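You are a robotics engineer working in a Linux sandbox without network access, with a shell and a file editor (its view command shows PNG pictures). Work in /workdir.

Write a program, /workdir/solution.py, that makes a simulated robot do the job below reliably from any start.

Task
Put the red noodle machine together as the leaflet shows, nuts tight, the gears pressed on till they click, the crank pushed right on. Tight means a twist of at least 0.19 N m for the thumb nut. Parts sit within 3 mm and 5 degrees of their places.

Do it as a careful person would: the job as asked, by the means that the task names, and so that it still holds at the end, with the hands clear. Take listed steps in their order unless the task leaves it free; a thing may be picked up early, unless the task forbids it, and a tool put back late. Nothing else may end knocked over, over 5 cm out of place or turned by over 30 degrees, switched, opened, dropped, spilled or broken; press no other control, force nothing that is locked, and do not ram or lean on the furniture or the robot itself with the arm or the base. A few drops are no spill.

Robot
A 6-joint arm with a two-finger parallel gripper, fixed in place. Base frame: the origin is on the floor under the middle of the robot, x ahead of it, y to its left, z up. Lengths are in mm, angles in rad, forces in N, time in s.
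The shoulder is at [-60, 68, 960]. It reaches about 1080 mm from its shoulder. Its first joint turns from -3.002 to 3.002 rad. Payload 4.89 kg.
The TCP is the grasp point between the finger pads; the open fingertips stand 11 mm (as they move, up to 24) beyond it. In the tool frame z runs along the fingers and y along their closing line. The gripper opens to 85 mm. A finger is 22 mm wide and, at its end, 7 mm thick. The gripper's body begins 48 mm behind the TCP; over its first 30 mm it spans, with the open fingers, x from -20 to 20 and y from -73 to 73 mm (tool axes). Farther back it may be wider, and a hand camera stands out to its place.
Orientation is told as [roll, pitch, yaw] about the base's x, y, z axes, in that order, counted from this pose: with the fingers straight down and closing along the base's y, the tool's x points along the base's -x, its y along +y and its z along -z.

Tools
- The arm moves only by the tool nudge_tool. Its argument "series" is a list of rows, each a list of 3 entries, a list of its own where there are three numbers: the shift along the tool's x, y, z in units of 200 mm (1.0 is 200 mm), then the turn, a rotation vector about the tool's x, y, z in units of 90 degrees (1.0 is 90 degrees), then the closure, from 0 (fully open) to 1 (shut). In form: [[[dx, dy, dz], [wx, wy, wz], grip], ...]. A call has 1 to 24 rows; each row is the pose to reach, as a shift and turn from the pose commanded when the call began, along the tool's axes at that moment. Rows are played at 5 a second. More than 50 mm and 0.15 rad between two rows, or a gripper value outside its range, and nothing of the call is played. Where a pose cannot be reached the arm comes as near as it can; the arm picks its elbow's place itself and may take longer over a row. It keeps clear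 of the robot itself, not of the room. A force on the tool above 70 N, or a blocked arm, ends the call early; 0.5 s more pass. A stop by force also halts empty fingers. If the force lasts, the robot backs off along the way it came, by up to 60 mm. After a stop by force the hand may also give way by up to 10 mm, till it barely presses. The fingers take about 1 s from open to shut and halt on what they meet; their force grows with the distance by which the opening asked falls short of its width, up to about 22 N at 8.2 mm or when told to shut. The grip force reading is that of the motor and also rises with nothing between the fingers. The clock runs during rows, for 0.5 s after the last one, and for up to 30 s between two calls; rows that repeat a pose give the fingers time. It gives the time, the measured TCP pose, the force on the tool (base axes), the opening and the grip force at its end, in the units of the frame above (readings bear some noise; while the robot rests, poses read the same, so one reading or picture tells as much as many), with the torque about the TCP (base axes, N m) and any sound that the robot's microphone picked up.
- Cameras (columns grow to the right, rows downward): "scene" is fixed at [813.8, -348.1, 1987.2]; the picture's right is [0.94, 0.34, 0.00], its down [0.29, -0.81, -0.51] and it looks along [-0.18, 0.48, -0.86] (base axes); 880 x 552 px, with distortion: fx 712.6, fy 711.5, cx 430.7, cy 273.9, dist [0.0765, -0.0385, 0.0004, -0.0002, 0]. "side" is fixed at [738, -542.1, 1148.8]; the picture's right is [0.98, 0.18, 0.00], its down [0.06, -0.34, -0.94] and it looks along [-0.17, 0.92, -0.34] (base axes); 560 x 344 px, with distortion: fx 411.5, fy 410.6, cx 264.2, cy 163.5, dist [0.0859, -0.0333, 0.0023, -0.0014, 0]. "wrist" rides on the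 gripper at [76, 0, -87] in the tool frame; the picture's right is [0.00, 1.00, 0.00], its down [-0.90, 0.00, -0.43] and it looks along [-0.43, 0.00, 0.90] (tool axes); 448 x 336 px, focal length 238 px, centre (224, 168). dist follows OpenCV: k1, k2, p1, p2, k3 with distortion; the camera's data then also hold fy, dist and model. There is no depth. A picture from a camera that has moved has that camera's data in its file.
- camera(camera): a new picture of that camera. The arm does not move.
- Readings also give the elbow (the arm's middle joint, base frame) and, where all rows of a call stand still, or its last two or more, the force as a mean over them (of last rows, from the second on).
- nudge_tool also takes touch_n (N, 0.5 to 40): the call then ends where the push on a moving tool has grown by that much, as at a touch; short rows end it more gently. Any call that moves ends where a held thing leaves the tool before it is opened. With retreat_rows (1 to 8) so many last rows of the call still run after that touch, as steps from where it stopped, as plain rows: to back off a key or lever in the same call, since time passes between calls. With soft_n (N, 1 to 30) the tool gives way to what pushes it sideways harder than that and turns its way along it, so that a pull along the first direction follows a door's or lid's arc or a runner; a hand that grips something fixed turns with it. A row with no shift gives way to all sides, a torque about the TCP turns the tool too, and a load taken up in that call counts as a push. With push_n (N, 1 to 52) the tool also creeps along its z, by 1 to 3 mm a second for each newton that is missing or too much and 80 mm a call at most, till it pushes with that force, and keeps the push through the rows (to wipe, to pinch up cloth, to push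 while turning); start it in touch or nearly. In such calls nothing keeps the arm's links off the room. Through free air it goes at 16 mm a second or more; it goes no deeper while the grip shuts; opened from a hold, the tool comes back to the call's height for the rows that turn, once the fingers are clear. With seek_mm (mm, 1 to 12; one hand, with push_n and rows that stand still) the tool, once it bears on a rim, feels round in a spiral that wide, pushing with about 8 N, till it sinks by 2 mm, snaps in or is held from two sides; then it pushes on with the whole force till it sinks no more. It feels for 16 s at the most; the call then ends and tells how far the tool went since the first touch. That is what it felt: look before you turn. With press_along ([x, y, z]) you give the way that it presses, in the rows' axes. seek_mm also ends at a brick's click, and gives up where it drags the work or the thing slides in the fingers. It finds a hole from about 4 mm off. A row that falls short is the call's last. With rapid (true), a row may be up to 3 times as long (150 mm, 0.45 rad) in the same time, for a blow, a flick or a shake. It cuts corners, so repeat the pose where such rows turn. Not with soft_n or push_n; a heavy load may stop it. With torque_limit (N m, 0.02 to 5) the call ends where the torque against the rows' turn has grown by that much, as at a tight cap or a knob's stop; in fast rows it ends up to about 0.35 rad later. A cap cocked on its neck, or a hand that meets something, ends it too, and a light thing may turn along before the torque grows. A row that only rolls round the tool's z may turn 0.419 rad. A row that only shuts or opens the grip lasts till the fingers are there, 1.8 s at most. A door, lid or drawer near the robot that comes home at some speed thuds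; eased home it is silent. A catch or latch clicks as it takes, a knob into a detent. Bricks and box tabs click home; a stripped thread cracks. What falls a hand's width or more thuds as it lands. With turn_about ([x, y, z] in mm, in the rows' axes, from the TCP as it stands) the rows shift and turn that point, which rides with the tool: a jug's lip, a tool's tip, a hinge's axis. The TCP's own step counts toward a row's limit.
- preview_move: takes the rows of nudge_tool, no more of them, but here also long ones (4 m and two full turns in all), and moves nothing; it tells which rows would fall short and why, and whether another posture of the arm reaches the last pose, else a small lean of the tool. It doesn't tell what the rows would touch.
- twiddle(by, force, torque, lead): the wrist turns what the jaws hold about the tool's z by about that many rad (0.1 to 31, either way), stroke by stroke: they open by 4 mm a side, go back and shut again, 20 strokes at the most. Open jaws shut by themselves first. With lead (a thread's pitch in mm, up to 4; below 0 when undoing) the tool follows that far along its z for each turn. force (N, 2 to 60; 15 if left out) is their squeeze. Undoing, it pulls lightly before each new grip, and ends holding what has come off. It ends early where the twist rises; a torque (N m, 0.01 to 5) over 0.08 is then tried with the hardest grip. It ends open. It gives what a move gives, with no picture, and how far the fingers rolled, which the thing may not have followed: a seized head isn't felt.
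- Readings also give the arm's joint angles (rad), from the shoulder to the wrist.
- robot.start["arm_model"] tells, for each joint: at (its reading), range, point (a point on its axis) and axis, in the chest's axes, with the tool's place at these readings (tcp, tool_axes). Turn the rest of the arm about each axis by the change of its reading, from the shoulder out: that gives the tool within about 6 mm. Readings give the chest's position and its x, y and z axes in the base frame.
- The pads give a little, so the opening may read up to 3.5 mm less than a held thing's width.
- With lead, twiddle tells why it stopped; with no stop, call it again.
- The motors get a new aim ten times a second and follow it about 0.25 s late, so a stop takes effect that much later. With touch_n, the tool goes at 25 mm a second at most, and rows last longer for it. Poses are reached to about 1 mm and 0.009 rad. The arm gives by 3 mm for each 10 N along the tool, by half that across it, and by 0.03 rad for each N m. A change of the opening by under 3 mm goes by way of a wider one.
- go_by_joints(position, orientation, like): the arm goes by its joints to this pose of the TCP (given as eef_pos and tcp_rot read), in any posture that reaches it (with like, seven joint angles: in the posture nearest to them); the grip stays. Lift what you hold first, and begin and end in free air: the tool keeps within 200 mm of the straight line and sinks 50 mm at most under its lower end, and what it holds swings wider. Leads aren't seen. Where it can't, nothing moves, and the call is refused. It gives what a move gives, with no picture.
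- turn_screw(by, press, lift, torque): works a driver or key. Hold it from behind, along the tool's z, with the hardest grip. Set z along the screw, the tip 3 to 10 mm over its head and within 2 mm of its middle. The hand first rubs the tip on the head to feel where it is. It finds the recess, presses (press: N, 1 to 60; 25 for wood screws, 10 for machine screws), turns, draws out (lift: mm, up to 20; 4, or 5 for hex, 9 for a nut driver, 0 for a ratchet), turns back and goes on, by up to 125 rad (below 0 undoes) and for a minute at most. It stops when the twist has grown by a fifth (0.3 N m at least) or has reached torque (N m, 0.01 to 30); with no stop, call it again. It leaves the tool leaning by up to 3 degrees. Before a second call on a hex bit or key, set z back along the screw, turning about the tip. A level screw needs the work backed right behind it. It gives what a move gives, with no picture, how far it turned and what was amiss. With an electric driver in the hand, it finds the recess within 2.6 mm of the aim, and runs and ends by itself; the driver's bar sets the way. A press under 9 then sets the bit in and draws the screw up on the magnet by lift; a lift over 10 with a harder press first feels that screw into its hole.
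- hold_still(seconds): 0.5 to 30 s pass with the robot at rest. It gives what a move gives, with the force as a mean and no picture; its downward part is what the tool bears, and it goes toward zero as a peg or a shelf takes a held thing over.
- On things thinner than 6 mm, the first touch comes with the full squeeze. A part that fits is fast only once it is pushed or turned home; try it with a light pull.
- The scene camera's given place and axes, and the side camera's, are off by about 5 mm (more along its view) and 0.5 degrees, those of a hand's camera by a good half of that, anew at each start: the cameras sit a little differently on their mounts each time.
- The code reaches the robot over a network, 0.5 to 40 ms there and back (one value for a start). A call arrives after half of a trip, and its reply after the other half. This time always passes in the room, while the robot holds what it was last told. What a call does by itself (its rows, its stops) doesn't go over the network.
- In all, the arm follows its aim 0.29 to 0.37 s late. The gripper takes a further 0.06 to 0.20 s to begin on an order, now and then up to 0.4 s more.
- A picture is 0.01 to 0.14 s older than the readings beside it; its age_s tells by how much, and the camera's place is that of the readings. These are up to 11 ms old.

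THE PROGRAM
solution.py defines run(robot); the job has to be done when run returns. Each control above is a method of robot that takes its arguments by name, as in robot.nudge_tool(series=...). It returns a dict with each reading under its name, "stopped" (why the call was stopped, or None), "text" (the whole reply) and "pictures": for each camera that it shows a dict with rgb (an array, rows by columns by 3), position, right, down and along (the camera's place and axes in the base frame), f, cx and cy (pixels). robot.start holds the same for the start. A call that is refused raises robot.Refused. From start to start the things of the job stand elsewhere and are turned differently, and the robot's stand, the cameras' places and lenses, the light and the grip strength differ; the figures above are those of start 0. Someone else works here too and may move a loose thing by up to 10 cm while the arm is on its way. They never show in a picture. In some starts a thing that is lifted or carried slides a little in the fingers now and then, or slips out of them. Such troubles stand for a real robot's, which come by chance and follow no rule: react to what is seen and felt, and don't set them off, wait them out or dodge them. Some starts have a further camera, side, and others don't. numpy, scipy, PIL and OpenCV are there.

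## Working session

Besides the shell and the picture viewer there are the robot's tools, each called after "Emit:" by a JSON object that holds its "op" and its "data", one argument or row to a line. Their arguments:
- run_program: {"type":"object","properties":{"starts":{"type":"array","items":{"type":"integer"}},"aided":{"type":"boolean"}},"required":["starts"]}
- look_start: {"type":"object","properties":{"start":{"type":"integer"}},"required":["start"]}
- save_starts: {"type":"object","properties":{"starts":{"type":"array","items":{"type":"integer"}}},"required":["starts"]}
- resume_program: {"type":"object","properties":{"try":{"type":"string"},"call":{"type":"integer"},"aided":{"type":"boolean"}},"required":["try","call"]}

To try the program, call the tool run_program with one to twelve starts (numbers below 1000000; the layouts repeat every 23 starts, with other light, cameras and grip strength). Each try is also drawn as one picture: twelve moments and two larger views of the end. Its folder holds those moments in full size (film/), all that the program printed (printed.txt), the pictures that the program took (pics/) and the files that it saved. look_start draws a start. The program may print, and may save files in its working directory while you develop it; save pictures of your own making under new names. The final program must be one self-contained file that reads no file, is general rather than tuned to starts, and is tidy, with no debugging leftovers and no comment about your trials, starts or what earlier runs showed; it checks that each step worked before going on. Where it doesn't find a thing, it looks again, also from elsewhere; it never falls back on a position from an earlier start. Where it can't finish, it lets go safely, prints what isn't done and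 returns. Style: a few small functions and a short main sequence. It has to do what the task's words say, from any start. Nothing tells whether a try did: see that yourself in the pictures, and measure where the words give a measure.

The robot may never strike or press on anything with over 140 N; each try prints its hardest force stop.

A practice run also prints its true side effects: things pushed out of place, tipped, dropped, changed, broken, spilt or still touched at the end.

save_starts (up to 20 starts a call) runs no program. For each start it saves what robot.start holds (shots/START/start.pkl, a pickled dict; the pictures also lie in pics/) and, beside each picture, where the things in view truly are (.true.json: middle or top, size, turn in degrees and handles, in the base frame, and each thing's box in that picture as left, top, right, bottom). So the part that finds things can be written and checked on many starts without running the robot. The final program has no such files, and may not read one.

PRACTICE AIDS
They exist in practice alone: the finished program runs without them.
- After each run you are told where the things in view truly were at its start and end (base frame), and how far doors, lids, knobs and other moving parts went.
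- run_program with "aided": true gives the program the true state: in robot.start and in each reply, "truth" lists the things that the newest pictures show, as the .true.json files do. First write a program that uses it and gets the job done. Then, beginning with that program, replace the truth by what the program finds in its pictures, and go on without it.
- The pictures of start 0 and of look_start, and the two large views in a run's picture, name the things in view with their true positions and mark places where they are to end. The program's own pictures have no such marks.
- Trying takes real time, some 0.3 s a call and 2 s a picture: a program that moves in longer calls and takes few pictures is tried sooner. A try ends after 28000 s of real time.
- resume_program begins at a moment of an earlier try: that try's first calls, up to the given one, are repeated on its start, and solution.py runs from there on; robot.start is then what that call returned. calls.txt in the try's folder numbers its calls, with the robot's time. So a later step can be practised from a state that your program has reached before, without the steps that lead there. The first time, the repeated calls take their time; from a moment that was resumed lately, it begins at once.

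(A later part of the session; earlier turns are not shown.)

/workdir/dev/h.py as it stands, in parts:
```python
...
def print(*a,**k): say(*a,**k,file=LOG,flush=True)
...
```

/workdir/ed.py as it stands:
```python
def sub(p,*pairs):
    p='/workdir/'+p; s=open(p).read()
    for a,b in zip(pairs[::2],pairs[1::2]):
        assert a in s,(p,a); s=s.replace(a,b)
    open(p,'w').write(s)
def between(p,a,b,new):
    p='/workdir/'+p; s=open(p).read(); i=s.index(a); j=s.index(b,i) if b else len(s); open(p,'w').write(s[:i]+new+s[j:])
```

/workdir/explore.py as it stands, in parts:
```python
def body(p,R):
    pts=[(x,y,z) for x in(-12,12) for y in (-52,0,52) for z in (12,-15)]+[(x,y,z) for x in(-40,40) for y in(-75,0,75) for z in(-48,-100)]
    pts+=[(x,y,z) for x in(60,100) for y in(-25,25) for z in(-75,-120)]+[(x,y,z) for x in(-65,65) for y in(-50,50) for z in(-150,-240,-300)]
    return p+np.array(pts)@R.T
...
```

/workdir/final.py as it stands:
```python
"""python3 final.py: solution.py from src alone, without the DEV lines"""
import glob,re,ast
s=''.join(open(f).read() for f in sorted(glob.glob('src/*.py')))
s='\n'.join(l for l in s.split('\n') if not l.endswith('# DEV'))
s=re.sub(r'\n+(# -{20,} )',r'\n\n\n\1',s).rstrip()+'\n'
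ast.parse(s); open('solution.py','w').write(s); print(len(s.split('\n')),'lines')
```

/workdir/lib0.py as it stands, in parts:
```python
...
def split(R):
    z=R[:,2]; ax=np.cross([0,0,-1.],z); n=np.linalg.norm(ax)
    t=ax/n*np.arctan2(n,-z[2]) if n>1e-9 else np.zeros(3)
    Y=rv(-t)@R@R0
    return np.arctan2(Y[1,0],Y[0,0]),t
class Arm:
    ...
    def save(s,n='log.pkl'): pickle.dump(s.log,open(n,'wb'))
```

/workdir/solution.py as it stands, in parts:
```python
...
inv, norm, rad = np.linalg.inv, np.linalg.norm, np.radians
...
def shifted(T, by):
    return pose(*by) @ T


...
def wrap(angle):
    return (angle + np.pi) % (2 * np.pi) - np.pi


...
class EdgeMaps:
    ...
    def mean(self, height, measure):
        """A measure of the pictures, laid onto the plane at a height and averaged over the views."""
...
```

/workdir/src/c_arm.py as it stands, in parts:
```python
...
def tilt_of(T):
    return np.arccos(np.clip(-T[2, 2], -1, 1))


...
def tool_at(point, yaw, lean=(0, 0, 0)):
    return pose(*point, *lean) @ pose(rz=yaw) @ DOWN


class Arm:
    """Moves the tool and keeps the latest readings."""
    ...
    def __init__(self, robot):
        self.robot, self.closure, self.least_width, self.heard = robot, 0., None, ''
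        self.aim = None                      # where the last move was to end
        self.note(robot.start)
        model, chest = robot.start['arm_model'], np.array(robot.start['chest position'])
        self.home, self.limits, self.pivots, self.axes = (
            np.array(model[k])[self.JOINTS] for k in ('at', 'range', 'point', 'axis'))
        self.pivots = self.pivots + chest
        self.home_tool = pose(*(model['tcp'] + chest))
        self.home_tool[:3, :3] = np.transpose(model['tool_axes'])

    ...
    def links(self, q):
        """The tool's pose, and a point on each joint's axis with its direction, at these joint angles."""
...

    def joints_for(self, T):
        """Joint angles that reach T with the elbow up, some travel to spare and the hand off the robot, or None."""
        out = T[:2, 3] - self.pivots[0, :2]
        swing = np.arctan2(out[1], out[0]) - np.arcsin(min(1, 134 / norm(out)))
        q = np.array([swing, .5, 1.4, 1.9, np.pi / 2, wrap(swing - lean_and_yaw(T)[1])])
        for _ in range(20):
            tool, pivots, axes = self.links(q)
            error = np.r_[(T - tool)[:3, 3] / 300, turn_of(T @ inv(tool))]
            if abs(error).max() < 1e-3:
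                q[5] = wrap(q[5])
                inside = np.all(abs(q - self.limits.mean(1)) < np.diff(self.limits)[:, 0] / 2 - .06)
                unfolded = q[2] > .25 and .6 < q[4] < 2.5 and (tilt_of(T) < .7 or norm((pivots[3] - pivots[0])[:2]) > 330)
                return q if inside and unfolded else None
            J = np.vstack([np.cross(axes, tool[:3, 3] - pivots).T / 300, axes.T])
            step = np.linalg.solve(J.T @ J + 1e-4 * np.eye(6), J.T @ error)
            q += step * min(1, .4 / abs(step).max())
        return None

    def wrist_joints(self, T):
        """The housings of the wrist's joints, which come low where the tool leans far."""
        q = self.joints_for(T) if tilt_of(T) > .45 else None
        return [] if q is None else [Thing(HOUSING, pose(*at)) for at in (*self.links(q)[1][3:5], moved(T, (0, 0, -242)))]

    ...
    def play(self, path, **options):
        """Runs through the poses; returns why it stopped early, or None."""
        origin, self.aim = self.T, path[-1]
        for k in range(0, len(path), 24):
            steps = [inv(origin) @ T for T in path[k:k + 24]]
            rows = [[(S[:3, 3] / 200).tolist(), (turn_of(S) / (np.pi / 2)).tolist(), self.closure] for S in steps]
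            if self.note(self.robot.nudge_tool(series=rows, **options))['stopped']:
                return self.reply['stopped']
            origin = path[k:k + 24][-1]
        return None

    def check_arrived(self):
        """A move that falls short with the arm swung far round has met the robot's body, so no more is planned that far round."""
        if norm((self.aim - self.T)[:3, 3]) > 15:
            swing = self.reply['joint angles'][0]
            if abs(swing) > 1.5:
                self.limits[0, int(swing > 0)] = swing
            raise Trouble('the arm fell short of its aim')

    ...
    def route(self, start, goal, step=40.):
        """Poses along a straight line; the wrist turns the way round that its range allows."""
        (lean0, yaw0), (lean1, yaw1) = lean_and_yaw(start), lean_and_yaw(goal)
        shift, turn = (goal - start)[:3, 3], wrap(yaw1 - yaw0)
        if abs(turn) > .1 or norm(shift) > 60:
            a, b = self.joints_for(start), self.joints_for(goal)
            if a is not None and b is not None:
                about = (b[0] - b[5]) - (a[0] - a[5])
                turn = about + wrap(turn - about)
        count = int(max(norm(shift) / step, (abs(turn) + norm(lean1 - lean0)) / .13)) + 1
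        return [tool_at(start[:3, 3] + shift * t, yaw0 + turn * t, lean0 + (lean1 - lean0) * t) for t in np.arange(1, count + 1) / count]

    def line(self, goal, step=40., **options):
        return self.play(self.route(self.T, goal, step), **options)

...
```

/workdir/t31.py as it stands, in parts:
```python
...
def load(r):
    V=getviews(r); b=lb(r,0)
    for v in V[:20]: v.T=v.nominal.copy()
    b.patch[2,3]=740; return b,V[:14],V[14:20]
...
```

```bash
cd /workdir; python3 - <<'EOF'
from ed import *
sub('src/c_arm.py', "        self.aim = None                      # where the last move was to end\n",
 "        self.aim, self.met_body = None, False     # where the last move was to end, and whether the robot's body held it up\n")
sub('src/c_arm.py', "        origin, self.aim = self.T, path[-1]\n", "        origin, self.aim, self.met_body = self.T, path[-1], False\n")
sub('src/c_arm.py', """            origin = path[k:k + 24][-1]
""", """            origin = path[k:k + 24][-1]
            self.met_body |= "the robot's body" in self.reply['text']
""")
sub('src/c_arm.py', '''"""A move that falls short with the arm swung far round has met the robot's body, so no more is planned that far round."""''',
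 '''"""The last move must have got to its aim; where the arm swung round against the robot's body, no more is planned that far round."""''')
sub('src/c_arm.py', "            if abs(swing) > 1.5:\n", "            if self.met_body and abs(swing) > 1.5:\n")
sub('src/c_arm.py', '''    def joints_for(self, T):
        """Joint angles that reach T with the elbow up, some travel to spare and the hand off the robot, or None."""
''', '''    def solve(self, T):
        """Joint angles that reach T with the elbow up, whatever their ranges, or None."""
''')
sub('src/c_arm.py', """                q[5] = wrap(q[5])
                inside = np.all(abs(q - self.limits.mean(1)) < np.diff(self.limits)[:, 0] / 2 - .06)
                unfolded = q[2] > .25 and .6 < q[4] < 2.5 and (tilt_of(T) < .7 or norm((pivots[3] - pivots[0])[:2]) > 330)
                return q if inside and unfolded else None
""", """                return np.r_[q[:5], wrap(q[5])]
""")
sub('src/c_arm.py', """    def wrist_joints(self, T):""", '''    def joints_for(self, T):
        """Joint angles that reach T with some travel to spare and the hand off the robot, or None."""
        q = self.solve(T)
        if q is None or np.any(abs(q - self.limits.mean(1)) >= np.diff(self.limits)[:, 0] / 2 - .06):
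            return None
        unfolded = q[2] > .25 and .6 < q[4] < 2.5 and (tilt_of(T) < .7 or norm((self.links(q)[1][3] - self.pivots[0])[:2]) > 330)
        return q if unfolded else None

    def wrist_joints(self, T):''')
sub('src/c_arm.py', "a, b = self.joints_for(start), self.joints_for(goal)", "a, b = self.solve(start), self.joints_for(goal)")
EOF
python3 final.py; export OMP_NUM_THREADS=1; cat > treg.py <<'EOF'
import numpy as np, pickle, solution as N, final_v1 as O
class R: start=pickle.load(open('shots/0/start.pkl','rb'))
a,b=N.Arm(R),O.Arm(R); rng=np.random.default_rng(0); bad=0; diff=0; n=0
def rnd():
    r,t=rng.uniform(350,1050),rng.uniform(-1.7,1.5)
    return N.tool_at((r*np.cos(t),r*np.sin(t),rng.uniform(760,1100)),rng.uniform(-3.14,3.14),np.r_[rng.normal(0,.4,2),0])
for _ in range(1200):
    T,U=rnd(),rnd(); p,q=a.joints_for(T),b.joints_for(T)
    bad+= (p is None)!=(q is None) or (p is not None and abs(p-q).max()>1e-9)
    if q is not None:
        n+=1; r1,r2=a.route(T,U),b.route(T,U); diff+= len(r1)!=len(r2) or abs(np.array(r1)-r2).max()>1e-9
print(bad,diff,n)
class Fake:
    start=R.start; Refused=RuntimeError
    def nudge_tool(s,**k): return dict(R.start, text="x the arm would meet the robot's body", **{'joint angles':[-1.9,0,0,0,0,0,0]})
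a=N.Arm(Fake()); a.line(a.T); a.check_arrived(); a.line(N.shifted(a.T,N.UP*100))
try: a.check_arrived()
except N.Trouble as e: print(e,a.limits[0])
EOF
python3 treg.py; python3 -m pyflakes solution.py 2>&1 | head; diff final_v1.py solution.py
```

```text
1512 lines
0 0 891
the arm fell short of its aim [-1.9      2.96706]
python3.13: No module named pyflakes
291a292
>         self.aim, self.met_body = None, False     # where the last move was to end, and whether the robot's body held it up
320,321c321,322
<     def joints_for(self, T):
<         """Joint angles that reach T with the elbow up, some travel to spare and the hand off the robot, or None."""
---
>     def solve(self, T):
>         """Joint angles that reach T with the elbow up, whatever their ranges, or None."""
329,332c330
<                 q[5] = wrap(q[5])
<                 inside = np.all(abs(q - self.limits.mean(1)) < np.diff(self.limits)[:, 0] / 2 - .06)
<                 unfolded = q[2] > .25 and .6 < q[4] < 2.5 and (tilt_of(T) < .7 or norm((pivots[3] - pivots[0])[:2]) > 330)
<                 return q if inside and unfolded else None
---
>                 return np.r_[q[:5], wrap(q[5])]
337a336,343
>     def joints_for(self, T):
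>         """Joint angles that reach T with some travel to spare and the hand off the robot, or None."""
>         q = self.solve(T)
>         if q is None or np.any(abs(q - self.limits.mean(1)) >= np.diff(self.limits)[:, 0] / 2 - .06):
>             return None
>         unfolded = q[2] > .25 and .6 < q[4] < 2.5 and (tilt_of(T) < .7 or norm((self.links(q)[1][3] - self.pivots[0])[:2]) > 330)
>         return q if unfolded else None
> 
348c354
<         origin = self.T
---
>         origin, self.aim, self.met_body = self.T, path[-1], False
354a361
>             self.met_body |= "the robot's body" in self.reply['text']
356a364,371
>     def check_arrived(self):
>         """The last move must have got to its aim; where the arm swung round against the robot's body, no more is planned that far round."""
>         if norm((self.aim - self.T)[:3, 3]) > 15:
>             swing = self.reply['joint angles'][0]
>             if self.met_body and abs(swing) > 1.5:
>                 self.limits[0, int(swing > 0)] = swing
>             raise Trouble('the arm fell short of its aim')
> 
370c385
<             a, b = self.joints_for(start), self.joints_for(goal)
---
>             a, b = self.solve(start), self.joints_for(goal)
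435a451
> ASLANT_ON_PEGS = pose(z=TRAY_FLOOR + 1.3, rx=.14)      # a guard that has tipped in its tray as far as the pegs let it
452c468
<     GUARD: Handling(lying(GUARD, UP, (1, 0, 0), (-1, 0, 0), (0, 1, .167), (0, -1, -.15)), 1,
---
>     GUARD: Handling(lying(GUARD, UP, (1, 0, 0), (-1, 0, 0), (0, 1, .167), (0, -1, -.15)) + [ASLANT_ON_PEGS], 1,
888a905
>         self.arm.check_arrived()
1092c1109
<         self.slacks, self.impasses = SLACKS[:-1], 0
---
>         self.slacks, self.impasses, self.misses = SLACKS[:-1], 0, 0
1205a1223
> SWINGS = ((0, 2.5), (0, -2.5), (0, 3.8), (0, -3.8))       # further tries for the guard, whose foot hangs far below the fingers
1207c1225
< SLIDE_DOUBT = {GUARD: 45, WIPER: 1000}       # the evidence that a slide needs, where the view in the fingers is ambiguous
---
> SLIDE_DOUBT = {GUARD: 75, WIPER: 1000}       # the evidence that a slide needs, where the view in the fingers is ambiguous
1231a1250
>         arm.check_arrived()
1249c1268
<         """Shuts the fingers on a part, which centres it between them."""
---
>         """Shuts the fingers on a part, which centres it between them; one that they miss twice is looked for anew."""
1252a1272,1274
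>             self.misses += 1
>             if self.misses % 2 == 0 and part.shape in FREE_STANDING:
>                 self.mislay(part)
1295a1318
>         self.arm.check_arrived()
1329a1353
>         self.arm.check_arrived()
1357c1381
<         for a, b in ASIDES:
---
>         for a, b in ASIDES + SWINGS * (shape is GUARD):
```

```bash
cd /workdir; cp solution.py final_v2.py
```

```text
(no output)
```

Emit:
{"op": "run_program", "data": {
  "starts": [83,84,85,86,87,88,89,90,91,92]
}}

```text
start 83: the program ran to its end; ended at 1933 s after 837 calls; force stops 0; side effects: none; picture: runs/032_start83/film.png
truly, at the start (base frame, mm): machine frame middle [689.0, -105.0, 808.0], turned 107.0 degrees; roller wiper middle [739.0, 206.0, 762.0], turned -88.0 degrees; roller wiper middle [773.0, 208.0, 762.0], turned -88.0 degrees; drive roller middle [650.0, 198.0, 764.0], turned 2.0 degrees; smooth roller middle [555.0, 205.0, 764.0], turned 2.0 degrees; ribbed roller middle [696.0, 211.0, 764.0], turned 2.0 degrees; ribbed roller middle [602.0, 207.0, 764.0], turned 2.0 degrees; bearing bar middle [652.0, -497.0, 762.0], turned 93.0 degrees; bearing bar middle [730.0, -368.0, 762.0], turned -90.0 degrees; hopper middle [828.0, 210.0, 764.0], turned -88.0 degrees; gear guard middle [675.0, -625.0, 791.0], turned 65.0 degrees; crank middle [831.0, -500.0, 754.0], turned 0.0 degrees; gear middle [642.0, -430.0, 765.0], turned -168.0 degrees; gear middle [687.0, -429.0, 765.0], turned -170.0 degrees; gear middle [732.0, -429.0, 765.0], turned -172.0 degrees; gear middle [777.0, -429.0, 765.0], turned -173.0 degrees
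truly, at the end (base frame, mm): machine frame middle [688.0, -105.0, 808.0], turned 107.0 degrees; roller wiper middle [729.0, -75.0, 803.0], turned 107.0 degrees; roller wiper middle [639.0, -103.0, 803.0], turned -73.0 degrees; drive roller middle [728.0, -72.0, 834.0], turned -164.0 degrees; smooth roller middle [702.0, -90.0, 834.0], turned -163.0 degrees; ribbed roller middle [641.0, -108.0, 834.0], turned -164.0 degrees; ribbed roller middle [670.0, -100.0, 834.0], turned -164.0 degrees; bearing bar middle [703.0, -154.0, 857.0], turned -73.0 degrees; bearing bar middle [665.0, -25.0, 857.0], turned -73.0 degrees; hopper middle [714.0, -80.0, 874.0], turned 107.0 degrees; gear guard middle [713.0, -186.0, 805.0], turned 106.0 degrees; crank middle [696.0, 33.0, 804.0], turned -81.0 degrees; gear middle [663.0, -184.0, 834.0], turned -164.0 degrees; gear middle [692.0, -176.0, 834.0], turned -163.0 degrees; gear middle [725.0, -166.0, 834.0], turned -163.0 degrees; gear middle [754.0, -159.0, 834.0], turned -164.0 degrees
The noodle machine is put together.

start 84: the program ran to its end; ended at 1939 s after 799 calls; force stops 0; side effects: none; picture: runs/032_start84/film.png
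truly, at the start (base frame, mm): machine frame middle [407.0, -587.0, 808.0], turned -6.0 degrees; roller wiper middle [648.0, -417.0, 762.0], turned -133.0 degrees; roller wiper middle [672.0, -440.0, 762.0], turned -133.0 degrees; drive roller middle [579.0, -360.0, 764.0], turned -43.0 degrees; smooth roller middle [518.0, -287.0, 764.0], turned -43.0 degrees; ribbed roller middle [621.0, -383.0, 764.0], turned -43.0 degrees; ribbed roller middle [552.0, -319.0, 764.0], turned -43.0 degrees; bearing bar middle [252.0, -781.0, 762.0], turned -135.0 degrees; bearing bar middle [243.0, -844.0, 762.0], turned -133.0 degrees; hopper middle [713.0, -478.0, 764.0], turned -133.0 degrees; gear guard middle [89.0, -884.0, 795.0], turned -135.0 degrees; crank middle [199.0, -977.0, 754.0], turned -45.0 degrees; gear middle [115.0, -793.0, 765.0], turned 173.0 degrees; gear middle [147.0, -825.0, 765.0], turned 173.0 degrees; gear middle [179.0, -857.0, 765.0], turned 173.0 degrees; gear middle [210.0, -888.0, 765.0], turned 173.0 degrees
truly, at the end (base frame, mm): machine frame middle [407.0, -587.0, 808.0], turned -6.0 degrees; roller wiper middle [418.0, -636.0, 803.0], turned 174.0 degrees; roller wiper middle [428.0, -542.0, 803.0], turned 174.0 degrees; drive roller middle [422.0, -636.0, 834.0], turned 84.0 degrees; smooth roller middle [415.0, -605.0, 834.0], turned 84.0 degrees; ribbed roller middle [418.0, -571.0, 834.0], turned 84.0 degrees; ribbed roller middle [421.0, -541.0, 834.0], turned 84.0 degrees; bearing bar middle [489.0, -596.0, 857.0], turned -6.0 degrees; bearing bar middle [355.0, -581.0, 857.0], turned 174.0 degrees; hopper middle [418.0, -621.0, 874.0], turned -6.0 degrees; gear guard middle [323.0, -578.0, 805.0], turned -6.0 degrees; crank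 middle [531.0, -647.0, 804.0], turned 161.0 degrees; gear middle [343.0, -533.0, 834.0], turned 84.0 degrees; gear middle [339.0, -562.0, 834.0], turned -96.0 degrees; gear middle [336.0, -597.0, 834.0], turned 84.0 degrees; gear middle [332.0, -626.0, 834.0], turned 84.0 degrees
the thumb nut is not where it was; trying again
The noodle machine is put together.

start 85: the program ran to its end; ended at 1867 s after 774 calls; force stops 0; side effects: none; picture: runs/032_start85/film.png
truly, at the start (base frame, mm): machine frame middle [684.0, 308.0, 808.0], turned -59.0 degrees; roller wiper middle [522.0, 552.0, 762.0], turned -46.0 degrees; roller wiper middle [546.0, 576.0, 762.0], turned -46.0 degrees; drive roller middle [461.0, 486.0, 764.0], turned 44.0 degrees; smooth roller middle [386.0, 429.0, 764.0], turned 44.0 degrees; ribbed roller middle [487.0, 527.0, 764.0], turned 44.0 degrees; ribbed roller middle [420.0, 462.0, 764.0], turned 44.0 degrees; bearing bar middle [897.0, 235.0, 762.0], turned -37.0 degrees; bearing bar middle [728.0, 120.0, 758.0], turned -43.0 degrees; hopper middle [585.0, 614.0, 764.0], turned -46.0 degrees; gear guard middle [955.0, 18.0, 795.0], turned -45.0 degrees; crank middle [1047.0, 128.0, 754.0], turned 45.0 degrees; gear middle [864.0, 44.0, 765.0], turned -24.0 degrees; gear middle [895.0, 76.0, 765.0], turned -27.0 degrees; gear middle [927.0, 108.0, 765.0], turned -31.0 degrees; gear middle [959.0, 140.0, 765.0], turned -32.0 degrees
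truly, at the end (base frame, mm): machine frame middle [684.0, 308.0, 808.0], turned -59.0 degrees; roller wiper middle [653.0, 270.0, 803.0], turned -59.0 degrees; roller wiper middle [733.0, 318.0, 803.0], turned 121.0 degrees; drive roller middle [654.0, 267.0, 834.0], turned 31.0 degrees; smooth roller middle [675.0, 291.0, 834.0], turned 31.0 degrees; ribbed roller middle [730.0, 324.0, 834.0], turned -149.0 degrees; ribbed roller middle [704.0, 308.0, 834.0], turned 31.0 degrees; bearing bar middle [659.0, 352.0, 857.0], turned 121.0 degrees; bearing bar middle [726.0, 236.0, 857.0], turned 121.0 degrees; hopper middle [665.0, 279.0, 874.0], turned -60.0 degrees; gear guard middle [641.0, 381.0, 805.0], turned -59.0 degrees; crank middle [710.0, 172.0, 804.0], turned 140.0 degrees; gear middle [689.0, 392.0, 834.0], turned 31.0 degrees; gear middle [663.0, 376.0, 834.0], turned 31.0 degrees; gear middle [635.0, 359.0, 834.0], turned 31.0 degrees; gear middle [608.0, 344.0, 834.0], turned 31.0 degrees
The noodle machine is put together.

start 86: the program ran to its end; ended at 2509 s after 1116 calls; force stops 0; side effects: none; picture: runs/032_start86/film.png
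truly, at the start (base frame, mm): machine frame middle [748.0, -267.0, 808.0], turned -110.0 degrees; roller wiper middle [804.0, 58.0, 762.0], turned -92.0 degrees; roller wiper middle [838.0, 57.0, 762.0], turned -92.0 degrees; drive roller middle [715.0, 56.0, 764.0], turned -2.0 degrees; smooth roller middle [621.0, 71.0, 764.0], turned -2.0 degrees; ribbed roller middle [762.0, 66.0, 764.0], turned -2.0 degrees; ribbed roller middle [668.0, 69.0, 764.0], turned -2.0 degrees; bearing bar middle [794.0, -413.0, 747.0], turned 86.0 degrees; bearing bar middle [578.0, -461.0, 758.0], turned -10.0 degrees; hopper middle [886.0, -1.0, 764.0], turned 89.0 degrees; gear guard middle [738.0, -662.0, 795.0], turned -90.0 degrees; crank middle [881.0, -650.0, 754.0], turned 0.0 degrees; gear middle [692.0, -579.0, 765.0], turned -144.0 degrees; gear middle [737.0, -579.0, 765.0], turned -136.0 degrees; gear middle [782.0, -579.0, 765.0], turned -135.0 degrees; gear middle [827.0, -579.0, 765.0], turned -134.0 degrees
truly, at the end (base frame, mm): machine frame middle [748.0, -266.0, 808.0], turned -110.0 degrees; roller wiper middle [698.0, -266.0, 803.0], turned 70.0 degrees; roller wiper middle [787.0, -299.0, 803.0], turned -110.0 degrees; drive roller middle [697.0, -270.0, 834.0], turned -20.0 degrees; smooth roller middle [729.0, -270.0, 834.0], turned 160.0 degrees; ribbed roller middle [789.0, -292.0, 834.0], turned 160.0 degrees; ribbed roller middle [760.0, -281.0, 834.0], turned 160.0 degrees; bearing bar middle [765.0, -219.0, 857.0], turned 70.0 degrees; bearing bar middle [720.0, -344.0, 857.0], turned -110.0 degrees; hopper middle [713.0, -271.0, 874.0], turned 70.0 degrees; gear guard middle [777.0, -187.0, 805.0], turned -110.0 degrees; crank middle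 [659.0, -373.0, 804.0], turned 101.0 degrees; gear middle [817.0, -218.0, 834.0], turned -20.0 degrees; gear middle [788.0, -207.0, 834.0], turned -20.0 degrees; thumb nut middle [787.0, -369.0, 871.0], turned 46.0 degrees; thumb nut middle [652.0, -320.0, 871.0], turned -137.0 degrees
the wiper did not go between the walls; trying again
the thumb nut is not where it was; trying again
the part slipped out of the fingers; trying again
The noodle machine is put together.

start 87: the program ran to its end; ended at 1990 s after 822 calls; force stops 0; side effects: none; picture: runs/032_start87/film.png
truly, at the start (base frame, mm): machine frame middle [589.0, -206.0, 808.0], turned 78.0 degrees; roller wiper middle [690.0, 84.0, 762.0], turned -90.0 degrees; roller wiper middle [724.0, 84.0, 762.0], turned -90.0 degrees; drive roller middle [600.0, 80.0, 764.0], turned 0.0 degrees; smooth roller middle [506.0, 92.0, 764.0], turned 0.0 degrees; ribbed roller middle [647.0, 91.0, 764.0], turned 0.0 degrees; ribbed roller middle [553.0, 92.0, 764.0], turned 0.0 degrees; bearing bar middle [734.0, -433.0, 762.0], turned -75.0 degrees; bearing bar middle [752.0, -243.0, 758.0], turned 165.0 degrees; hopper middle [779.0, 84.0, 764.0], turned -90.0 degrees; gear guard middle [628.0, -696.0, 791.0], turned 110.0 degrees; crank middle [781.0, -600.0, 754.0], turned 0.0 degrees; gear middle [592.0, -529.0, 765.0], turned -168.0 degrees; gear middle [637.0, -529.0, 765.0], turned -170.0 degrees; gear middle [682.0, -529.0, 765.0], turned -171.0 degrees; gear middle [727.0, -529.0, 765.0], turned -171.0 degrees
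truly, at the end (base frame, mm): machine frame middle [589.0, -206.0, 808.0], turned 78.0 degrees; roller wiper middle [546.0, -181.0, 803.0], turned -102.0 degrees; roller wiper middle [638.0, -199.0, 803.0], turned -102.0 degrees; drive roller middle [639.0, -195.0, 834.0], turned 168.0 degrees; smooth roller middle [608.0, -200.0, 834.0], turned 168.0 degrees; ribbed roller middle [574.0, -193.0, 834.0], turned 168.0 degrees; ribbed roller middle [545.0, -187.0, 834.0], turned 168.0 degrees; bearing bar middle [606.0, -125.0, 857.0], turned -102.0 degrees; bearing bar middle [578.0, -255.0, 857.0], turned -102.0 degrees; hopper middle [623.0, -197.0, 874.0], turned -102.0 degrees; gear guard middle [572.0, -289.0, 805.0], turned 78.0 degrees; crank middle [661.0, -88.0, 804.0], turned -103.0 degrees; gear middle [529.0, -264.0, 834.0], turned -12.0 degrees; gear middle [558.0, -270.0, 834.0], turned 168.0 degrees; gear middle [591.0, -277.0, 834.0], turned 168.0 degrees; gear middle [621.0, -284.0, 834.0], turned -12.0 degrees
The noodle machine is put together.

start 88: the program ran to its end; ended at 2077 s after 895 calls; force stops 0; side effects: none; picture: runs/032_start88/film.png
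truly, at the start (base frame, mm): machine frame middle [758.0, -215.0, 808.0], turned -176.0 degrees; roller wiper middle [801.0, 50.0, 762.0], turned -95.0 degrees; roller wiper middle [835.0, 47.0, 762.0], turned -95.0 degrees; drive roller middle [712.0, 53.0, 764.0], turned -5.0 degrees; smooth roller middle [619.0, 73.0, 764.0], turned -5.0 degrees; ribbed roller middle [759.0, 60.0, 764.0], turned -5.0 degrees; ribbed roller middle [666.0, 69.0, 764.0], turned -5.0 degrees; bearing bar middle [801.0, -450.0, 762.0], turned 80.0 degrees; bearing bar middle [593.0, -265.0, 758.0], turned -11.0 degrees; hopper middle [890.0, 42.0, 764.0], turned -95.0 degrees; gear guard middle [739.0, -710.0, 791.0], turned 64.0 degrees; crank middle [881.0, -600.0, 754.0], turned 0.0 degrees; gear middle [692.0, -529.0, 765.0], turned -142.0 degrees; gear middle [737.0, -529.0, 765.0], turned -142.0 degrees; gear middle [782.0, -529.0, 765.0], turned -142.0 degrees; gear middle [827.0, -529.0, 765.0], turned -142.0 degrees
truly, at the end (base frame, mm): machine frame middle [758.0, -215.0, 808.0], turned -176.0 degrees; roller wiper middle [739.0, -170.0, 803.0], turned -176.0 degrees; roller wiper middle [746.0, -264.0, 803.0], turned -176.0 degrees; drive roller middle [735.0, -170.0, 834.0], turned 94.0 degrees; smooth roller middle [747.0, -199.0, 834.0], turned -86.0 degrees; ribbed roller middle [749.0, -233.0, 834.0], turned -86.0 degrees; ribbed roller middle [752.0, -263.0, 834.0], turned -86.0 degrees; bearing bar middle [675.0, -222.0, 857.0], turned 4.0 degrees; bearing bar middle [810.0, -211.0, 857.0], turned 4.0 degrees; hopper middle [741.0, -185.0, 874.0], turned 4.0 degrees; gear guard middle [843.0, -209.0, 805.0], turned -176.0 degrees; crank middle [625.0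, -178.0, 804.0], turned 17.0 degrees; gear middle [828.0, -227.0, 834.0], turned 94.0 degrees; gear middle [826.0, -194.0, 834.0], turned -86.0 degrees; gear middle [825.0, -163.0, 834.0], turned 94.0 degrees; gear middle [831.0, -257.0, 834.0], turned -86.0 degrees
The noodle machine is put together.

start 89: the program ran to its end; ended at 1233 s after 597 calls; force stops 0; side effects: none; picture: runs/032_start89/film.png
truly, at the start (base frame, mm): machine frame middle [764.0, -63.0, 808.0], turned -4.0 degrees; roller wiper middle [752.0, 202.0, 762.0], turned -87.0 degrees; roller wiper middle [786.0, 204.0, 762.0], turned -87.0 degrees; drive roller middle [663.0, 192.0, 764.0], turned 3.0 degrees; smooth roller middle [569.0, 198.0, 764.0], turned 3.0 degrees; ribbed roller middle [709.0, 206.0, 764.0], turned 3.0 degrees; ribbed roller middle [616.0, 201.0, 764.0], turned 3.0 degrees; bearing bar middle [599.0, -104.0, 758.0], turned -5.0 degrees; bearing bar middle [796.0, -266.0, 760.0], turned -147.0 degrees; hopper middle [1023.0, 171.0, 760.0], turned -103.0 degrees; gear guard middle [688.0, -512.0, 795.0], turned -90.0 degrees; crank middle [831.0, -500.0, 754.0], turned 0.0 degrees; gear middle [642.0, -429.0, 765.0], turned -148.0 degrees; gear middle [687.0, -429.0, 765.0], turned -151.0 degrees; gear middle [732.0, -429.0, 765.0], turned -151.0 degrees; gear middle [777.0, -429.0, 765.0], turned -152.0 degrees
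truly, at the end (base frame, mm): machine frame middle [764.0, -63.0, 808.0], turned -4.0 degrees; roller wiper middle [784.0, -17.0, 803.0], turned -4.0 degrees; roller wiper middle [777.0, -111.0, 803.0], turned 176.0 degrees; drive roller middle [783.0, -112.0, 834.0], turned 86.0 degrees; smooth roller middle [773.0, -81.0, 834.0], turned 86.0 degrees; ribbed roller middle [774.0, -47.0, 834.0], turned 86.0 degrees; ribbed roller middle [777.0, -17.0, 834.0], turned 86.0 degrees; bearing bar middle [818.0, -82.0, 855.0], turned -170.0 degrees; bearing bar middle [847.0, -69.0, 857.0], turned -4.0 degrees; hopper middle [1023.0, 171.0, 760.0], turned -103.0 degrees; gear guard middle [688.0, -512.0, 795.0], turned -90.0 degrees; crank middle [831.0, -500.0, 754.0], turned 0.0 degrees; gear middle [642.0, -429.0, 765.0], turned -153.0 degrees; gear middle [687.0, -429.0, 765.0], turned -154.0 degrees; gear middle [732.0, -429.0, 765.0], turned -155.0 degrees; gear middle [777.0, -429.0, 765.0], turned -155.0 degrees
the part slipped out of the fingers; trying again
the part slipped out of the fingers; trying again
Stopped, as no bar was found. Not in place: bar, thumb nut, thumb nut, thumb nut, thumb nut, gear, gear, gear, gear, guard, hopper, crank

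start 90: the program ran to its end; ended at 1774 s after 743 calls; force stops 0; side effects: none; picture: runs/032_start90/film.png
truly, at the start (base frame, mm): machine frame middle [659.0, -431.0, 808.0], turned 158.0 degrees; roller wiper middle [916.0, -207.0, 762.0], turned -140.0 degrees; roller wiper middle [938.0, -234.0, 762.0], turned -140.0 degrees; drive roller middle [855.0, -142.0, 764.0], turned -50.0 degrees; smooth roller middle [804.0, -62.0, 764.0], turned -50.0 degrees; ribbed roller middle [894.0, -171.0, 764.0], turned -50.0 degrees; ribbed roller middle [834.0, -98.0, 764.0], turned -50.0 degrees; bearing bar middle [556.0, -599.0, 762.0], turned -127.0 degrees; bearing bar middle [503.0, -600.0, 762.0], turned -135.0 degrees; hopper middle [973.0, -276.0, 764.0], turned -140.0 degrees; gear guard middle [372.0, -672.0, 795.0], turned -135.0 degrees; crank middle [482.0, -764.0, 754.0], turned -45.0 degrees; gear middle [398.0, -581.0, 765.0], turned 173.0 degrees; gear middle [430.0, -613.0, 765.0], turned 173.0 degrees; gear middle [461.0, -645.0, 765.0], turned 174.0 degrees; gear middle [493.0, -676.0, 765.0], turned 174.0 degrees
truly, at the end (base frame, mm): machine frame middle [659.0, -431.0, 808.0], turned 158.0 degrees; roller wiper middle [662.0, -381.0, 803.0], turned -22.0 degrees; roller wiper middle [627.0, -469.0, 803.0], turned -22.0 degrees; drive roller middle [658.0, -380.0, 834.0], turned -112.0 degrees; smooth roller middle [656.0, -412.0, 834.0], turned -112.0 degrees; ribbed roller middle [644.0, -443.0, 834.0], turned -112.0 degrees; ribbed roller middle [632.0, -471.0, 834.0], turned -112.0 degrees; bearing bar middle [582.0, -400.0, 857.0], turned 158.0 degrees; bearing bar middle [707.0, -451.0, 857.0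], turned 158.0 degrees; hopper middle [656.0, -396.0, 874.0], turned -22.0 degrees; gear guard middle [738.0, -462.0, 805.0], turned 158.0 degrees; crank middle [556.0, -339.0, 804.0], turned -19.0 degrees; gear middle [706.0, -500.0, 834.0], turned -112.0 degrees; gear middle [717.0, -473.0, 834.0], turned -112.0 degrees; gear middle [729.0, -441.0, 834.0], turned -112.0 degrees; gear middle [742.0, -414.0, 834.0], turned 68.0 degrees
The noodle machine is put together.

start 91: the program ran to its end; ended at 1980 s after 882 calls; force stops 0; side effects: none; picture: runs/032_start91/film.png
truly, at the start (base frame, mm): machine frame middle [463.0, 348.0, 808.0], turned -129.0 degrees; roller wiper middle [373.0, 600.0, 762.0], turned -45.0 degrees; roller wiper middle [397.0, 623.0, 762.0], turned -45.0 degrees; drive roller middle [312.0, 533.0, 764.0], turned 45.0 degrees; smooth roller middle [238.0, 475.0, 764.0], turned 45.0 degrees; ribbed roller middle [338.0, 574.0, 764.0], turned 45.0 degrees; ribbed roller middle [271.0, 508.0, 764.0], turned 45.0 degrees; bearing bar middle [764.0, 350.0, 761.0], turned 47.0 degrees; bearing bar middle [891.0, 1.0, 758.0], turned 126.0 degrees; hopper middle [529.0, 811.0, 760.0], turned -65.0 degrees; gear guard middle [998.0, 354.0, 791.0], turned 65.0 degrees; crank middle [906.0, 199.0, 754.0], turned 45.0 degrees; gear middle [722.0, 115.0, 765.0], turned -98.0 degrees; gear middle [754.0, 147.0, 765.0], turned -98.0 degrees; gear middle [786.0, 179.0, 765.0], turned -98.0 degrees; gear middle [818.0, 210.0, 765.0], turned -98.0 degrees
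truly, at the end (base frame, mm): machine frame middle [463.0, 348.0, 808.0], turned -129.0 degrees; roller wiper middle [416.0, 365.0, 803.0], turned 51.0 degrees; roller wiper middle [489.0, 306.0, 803.0], turned 51.0 degrees; drive roller middle [414.0, 362.0, 834.0], turned -39.0 degrees; smooth roller middle [443.0, 351.0, 834.0], turned -39.0 degrees; ribbed roller middle [470.0, 329.0, 834.0], turned -39.0 degrees; ribbed roller middle [493.0, 310.0, 834.0], turned -39.0 degrees; bearing bar middle [495.0, 389.0, 857.0], turned -129.0 degrees; bearing bar middle [410.0, 284.0, 857.0], turned 51.0 degrees; hopper middle [428.0, 356.0, 874.0], turned -129.0 degrees; gear guard middle [516.0, 414.0, 805.0], turned -129.0 degrees; crank middle [345.0, 277.0, 804.0], turned 50.0 degrees; gear middle [543.0, 372.0, 834.0], turned -39.0 degrees; gear middle [520.0, 391.0, 834.0], turned -39.0 degrees; gear middle [493.0, 412.0, 834.0], turned -39.0 degrees; gear middle [471.0, 433.0, 834.0], turned -39.0 degrees
The noodle machine is put together.

start 92: the program ran to its end; ended at 1943 s after 756 calls; force stops 0; side effects: none; picture: runs/032_start92/film.png
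truly, at the start (base frame, mm): machine frame middle [575.0, 326.0, 808.0], turned -138.0 degrees; roller wiper middle [384.0, 668.0, 762.0], turned -45.0 degrees; roller wiper middle [408.0, 692.0, 762.0], turned -45.0 degrees; drive roller middle [324.0, 602.0, 764.0], turned 45.0 degrees; smooth roller middle [249.0, 544.0, 764.0], turned 45.0 degrees; ribbed roller middle [349.0, 643.0, 764.0], turned 45.0 degrees; ribbed roller middle [282.0, 577.0, 764.0], turned 45.0 degrees; bearing bar middle [935.0, 383.0, 758.0], turned -12.0 degrees; bearing bar middle [776.0, 256.0, 762.0], turned -45.0 degrees; hopper middle [580.0, 554.0, 760.0], turned 148.0 degrees; gear guard middle [795.0, 83.0, 795.0], turned -38.0 degrees; crank middle [941.0, 234.0, 754.0], turned 45.0 degrees; gear middle [758.0, 150.0, 765.0], turned -100.0 degrees; gear middle [789.0, 182.0, 765.0], turned -99.0 degrees; gear middle [821.0, 214.0, 765.0], turned -98.0 degrees; gear middle [853.0, 246.0, 765.0], turned -97.0 degrees
truly, at the end (base frame, mm): machine frame middle [575.0, 326.0, 808.0], turned -138.0 degrees; roller wiper middle [531.0, 350.0, 803.0], turned 42.0 degrees; roller wiper middle [594.0, 280.0, 803.0], turned 42.0 degrees; drive roller middle [528.0, 347.0, 834.0], turned 132.0 degrees; smooth roller middle [556.0, 331.0, 834.0], turned -48.0 degrees; ribbed roller middle [578.0, 306.0, 834.0], turned -48.0 degrees; ribbed roller middle [599.0, 284.0, 834.0], turned -48.0 degrees; bearing bar middle [612.0, 360.0, 857.0], turned 42.0 degrees; bearing bar middle [513.0, 270.0, 857.0], turned 42.0 degrees; hopper middle [541.0, 339.0, 874.0], turned -137.0 degrees; gear guard middle [637.0, 383.0, 805.0], turned -137.0 degrees; crank middle [447.0, 273.0, 804.0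], turned 55.0 degrees; gear middle [637.0, 360.0, 834.0], turned 132.0 degrees; gear middle [614.0, 384.0, 834.0], turned -48.0 degrees; gear middle [595.0, 408.0, 834.0], turned 132.0 degrees; thumb nut middle [562.0, 217.0, 871.0], turned 70.0 degrees
The noodle machine is put together.
```

```bash
cd /workdir; cmp solution.py runs/032_start83/solution.py && echo same file; python3 - <<'EOF'
from PIL import Image, ImageDraw
import numpy as np, glob, os
ok=[83,84,85,86,87,88,90,91,92]
im=Image.new('RGB',(640*3,400*3))
for i,s in enumerate(ok):
    p=Image.open(sorted(glob.glob(f'runs/032_start{s}/film/*.png'))[-1]).convert('RGB')
    a=np.array(p).astype(int); 
    p=p.resize((640,400)); ImageDraw.Draw(p).text((4,4),str(s),fill=(255,255,0)); im.paste(p,(640*(i%3),400*(i//3)))
im.save('end_scene.png')
im=Image.new('RGB',(560*3,420*3))
for i,s in enumerate(ok):
    fs=sorted(glob.glob(f'runs/032_start{s}/pics/*_wrist.png'),key=lambda f:int(os.path.basename(f).split('_')[0]))
    p=Image.open(fs[-2]).convert('RGB').resize((560,420)); ImageDraw.Draw(p).text((4,4),str(s),fill=(255,255,0)); im.paste(p,(560*(i%3),420*(i//3)))
im.save('end_wrist.png')
# true end places, in the frame's own axes, against the leaflet's seats
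E={83:((688,-105,107),dict(w=[(729,-75),(639,-103)],d=[(728,-72)],r=[(702,-90),(641,-108),(670,-100)],b=[(703,-154),(665,-25)],h=[(714,-80)],gu=[(713,-186)],c=[(696,33)],g=[(663,-184),(692,-176),(725,-166),(754,-159)])),
84:((407,-587,-6),dict(w=[(418,-636),(428,-542)],d=[(422,-636)],r=[(415,-605),(418,-571),(421,-541)],b=[(489,-596),(355,-581)],h=[(418,-621)],gu=[(323,-578)],c=[(531,-647)],g=[(343,-533),(339,-562),(336,-597),(332,-626)])),
85:((684,308,-59),dict(w=[(653,270),(733,318)],d=[(654,267)],r=[(675,291),(730,324),(704,308)],b=[(659,352),(726,236)],h=[(665,279)],gu=[(641,381)],c=[(710,172)],g=[(689,392),(663,376),(635,359),(608,344)])),
86:((748,-266,-110),dict(w=[(698,-266),(787,-299)],d=[(697,-270)],r=[(729,-270),(789,-292),(760,-281)],b=[(765,-219),(720,-344)],h=[(713,-271)],gu=[(777,-187)],c=[(659,-373)],g=[(817,-218),(788,-207)])),
87:((589,-206,78),dict(w=[(546,-181),(638,-199)],d=[(639,-195)],r=[(608,-200),(574,-193),(545,-187)],b=[(606,-125),(578,-255)],h=[(623,-197)],gu=[(572,-289)],c=[(661,-88)],g=[(529,-264),(558,-270),(591,-277),(621,-284)])),
88:((758,-215,-176),dict(w=[(739,-170),(746,-264)],d=[(735,-170)],r=[(747,-199),(749,-233),(752,-263)],b=[(675,-222),(810,-211)],h=[(741,-185)],gu=[(843,-209)],c=[(625,-178)],g=[(828,-227),(826,-194),(825,-163),(831,-257)])),
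90:((659,-431,158),dict(w=[(662,-381),(627,-469)],d=[(658,-380)],r=[(656,-412),(644,-443),(632,-471)],b=[(582,-400),(707,-451)],h=[(656,-396)],gu=[(738,-462)],c=[(556,-339)],g=[(706,-500),(717,-473),(729,-441),(742,-414)])),
91:((463,348,-129),dict(w=[(416,365),(489,306)],d=[(414,362)],r=[(443,351),(470,329),(493,310)],b=[(495,389),(410,284)],h=[(428,356)],gu=[(516,414)],c=[(345,277)],g=[(543,372),(520,391),(493,412),(471,433)])),
92:((575,326,-138),dict(w=[(531,350),(594,280)],d=[(528,347)],r=[(556,331),(578,306),(599,284)],b=[(612,360),(513,270)],h=[(541,339)],gu=[(637,383)],c=[(447,273)],g=[(637,360),(614,384),(595,408)]))}
S=(-47,-17,17,47)
seat=dict(w=[(0,-47),(0,47)],d=[(5,-47)],r=[(-6.5,y) for y in S[1:]],b=[(67,0),(-67,0)],h=[(0,-32)],gu=[(-101.5,0)],c=[(114.8,-47)],g=[(-86.1,y) for y in S])
for s,((x,y,t),parts) in E.items():
    t=np.radians(t); R=np.array([[np.cos(t),np.sin(t)],[-np.sin(t),np.cos(t)]])
    print(s,{k:round(max(min(np.hypot(*(R@(np.array(p)-(x,y))-(16,0)-q)) for q in seat[k]) for p in v),1) for k,v in parts.items()})
EOF
```

```text
same file
83 {'w': np.float64(1.2), 'd': np.float64(1.5), 'r': np.float64(1.8), 'b': np.float64(1.4), 'h': np.float64(0.4), 'gu': np.float64(0.8), 'c': np.float64(1.5), 'g': np.float64(1.9)}
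84 {'w': np.float64(0.6), 'd': np.float64(1.0), 'r': np.float64(0.4), 'b': np.float64(1.4), 'h': np.float64(1.6), 'gu': np.float64(1.0), 'c': np.float64(1.2), 'g': np.float64(0.8)}
85 {'w': np.float64(1.0), 'd': np.float64(1.3), 'r': np.float64(0.8), 'b': np.float64(1.3), 'h': np.float64(1.2), 'gu': np.float64(1.1), 'c': np.float64(1.1), 'g': np.float64(1.7)}
86 {'w': np.float64(1.9), 'd': np.float64(0.5), 'r': np.float64(1.0), 'b': np.float64(1.0), 'h': np.float64(1.1), 'gu': np.float64(1.4), 'c': np.float64(0.2), 'g': np.float64(2.0)}
87 {'w': np.float64(1.2), 'd': np.float64(0.4), 'r': np.float64(0.5), 'b': np.float64(1.0), 'h': np.float64(0.6), 'gu': np.float64(1.0), 'c': np.float64(1.2), 'g': np.float64(1.1)}
88 {'w': np.float64(1.2), 'd': np.float64(1.3), 'r': np.float64(0.8), 'b': np.float64(1.2), 'h': np.float64(1.4), 'gu': np.float64(0.3), 'c': np.float64(1.1), 'g': np.float64(1.1)}
90 {'w': np.float64(0.6), 'd': np.float64(1.0), 'r': np.float64(0.6), 'b': np.float64(1.1), 'h': np.float64(0.7), 'gu': np.float64(1.1), 'c': np.float64(0.9), 'g': np.float64(1.5)}
91 {'w': np.float64(0.5), 'd': np.float64(1.0), 'r': np.float64(1.2), 'b': np.float64(1.4), 'h': np.float64(0.3), 'gu': np.float64(0.9), 'c': np.float64(1.4), 'g': np.float64(1.5)}
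92 {'w': np.float64(0.7), 'd': np.float64(0.1), 'r': np.float64(1.7), 'b': np.float64(0.9), 'h': np.float64(0.7), 'gu': np.float64(1.6), 'c': np.float64(0.8), 'g': np.float64(2.3)}
```

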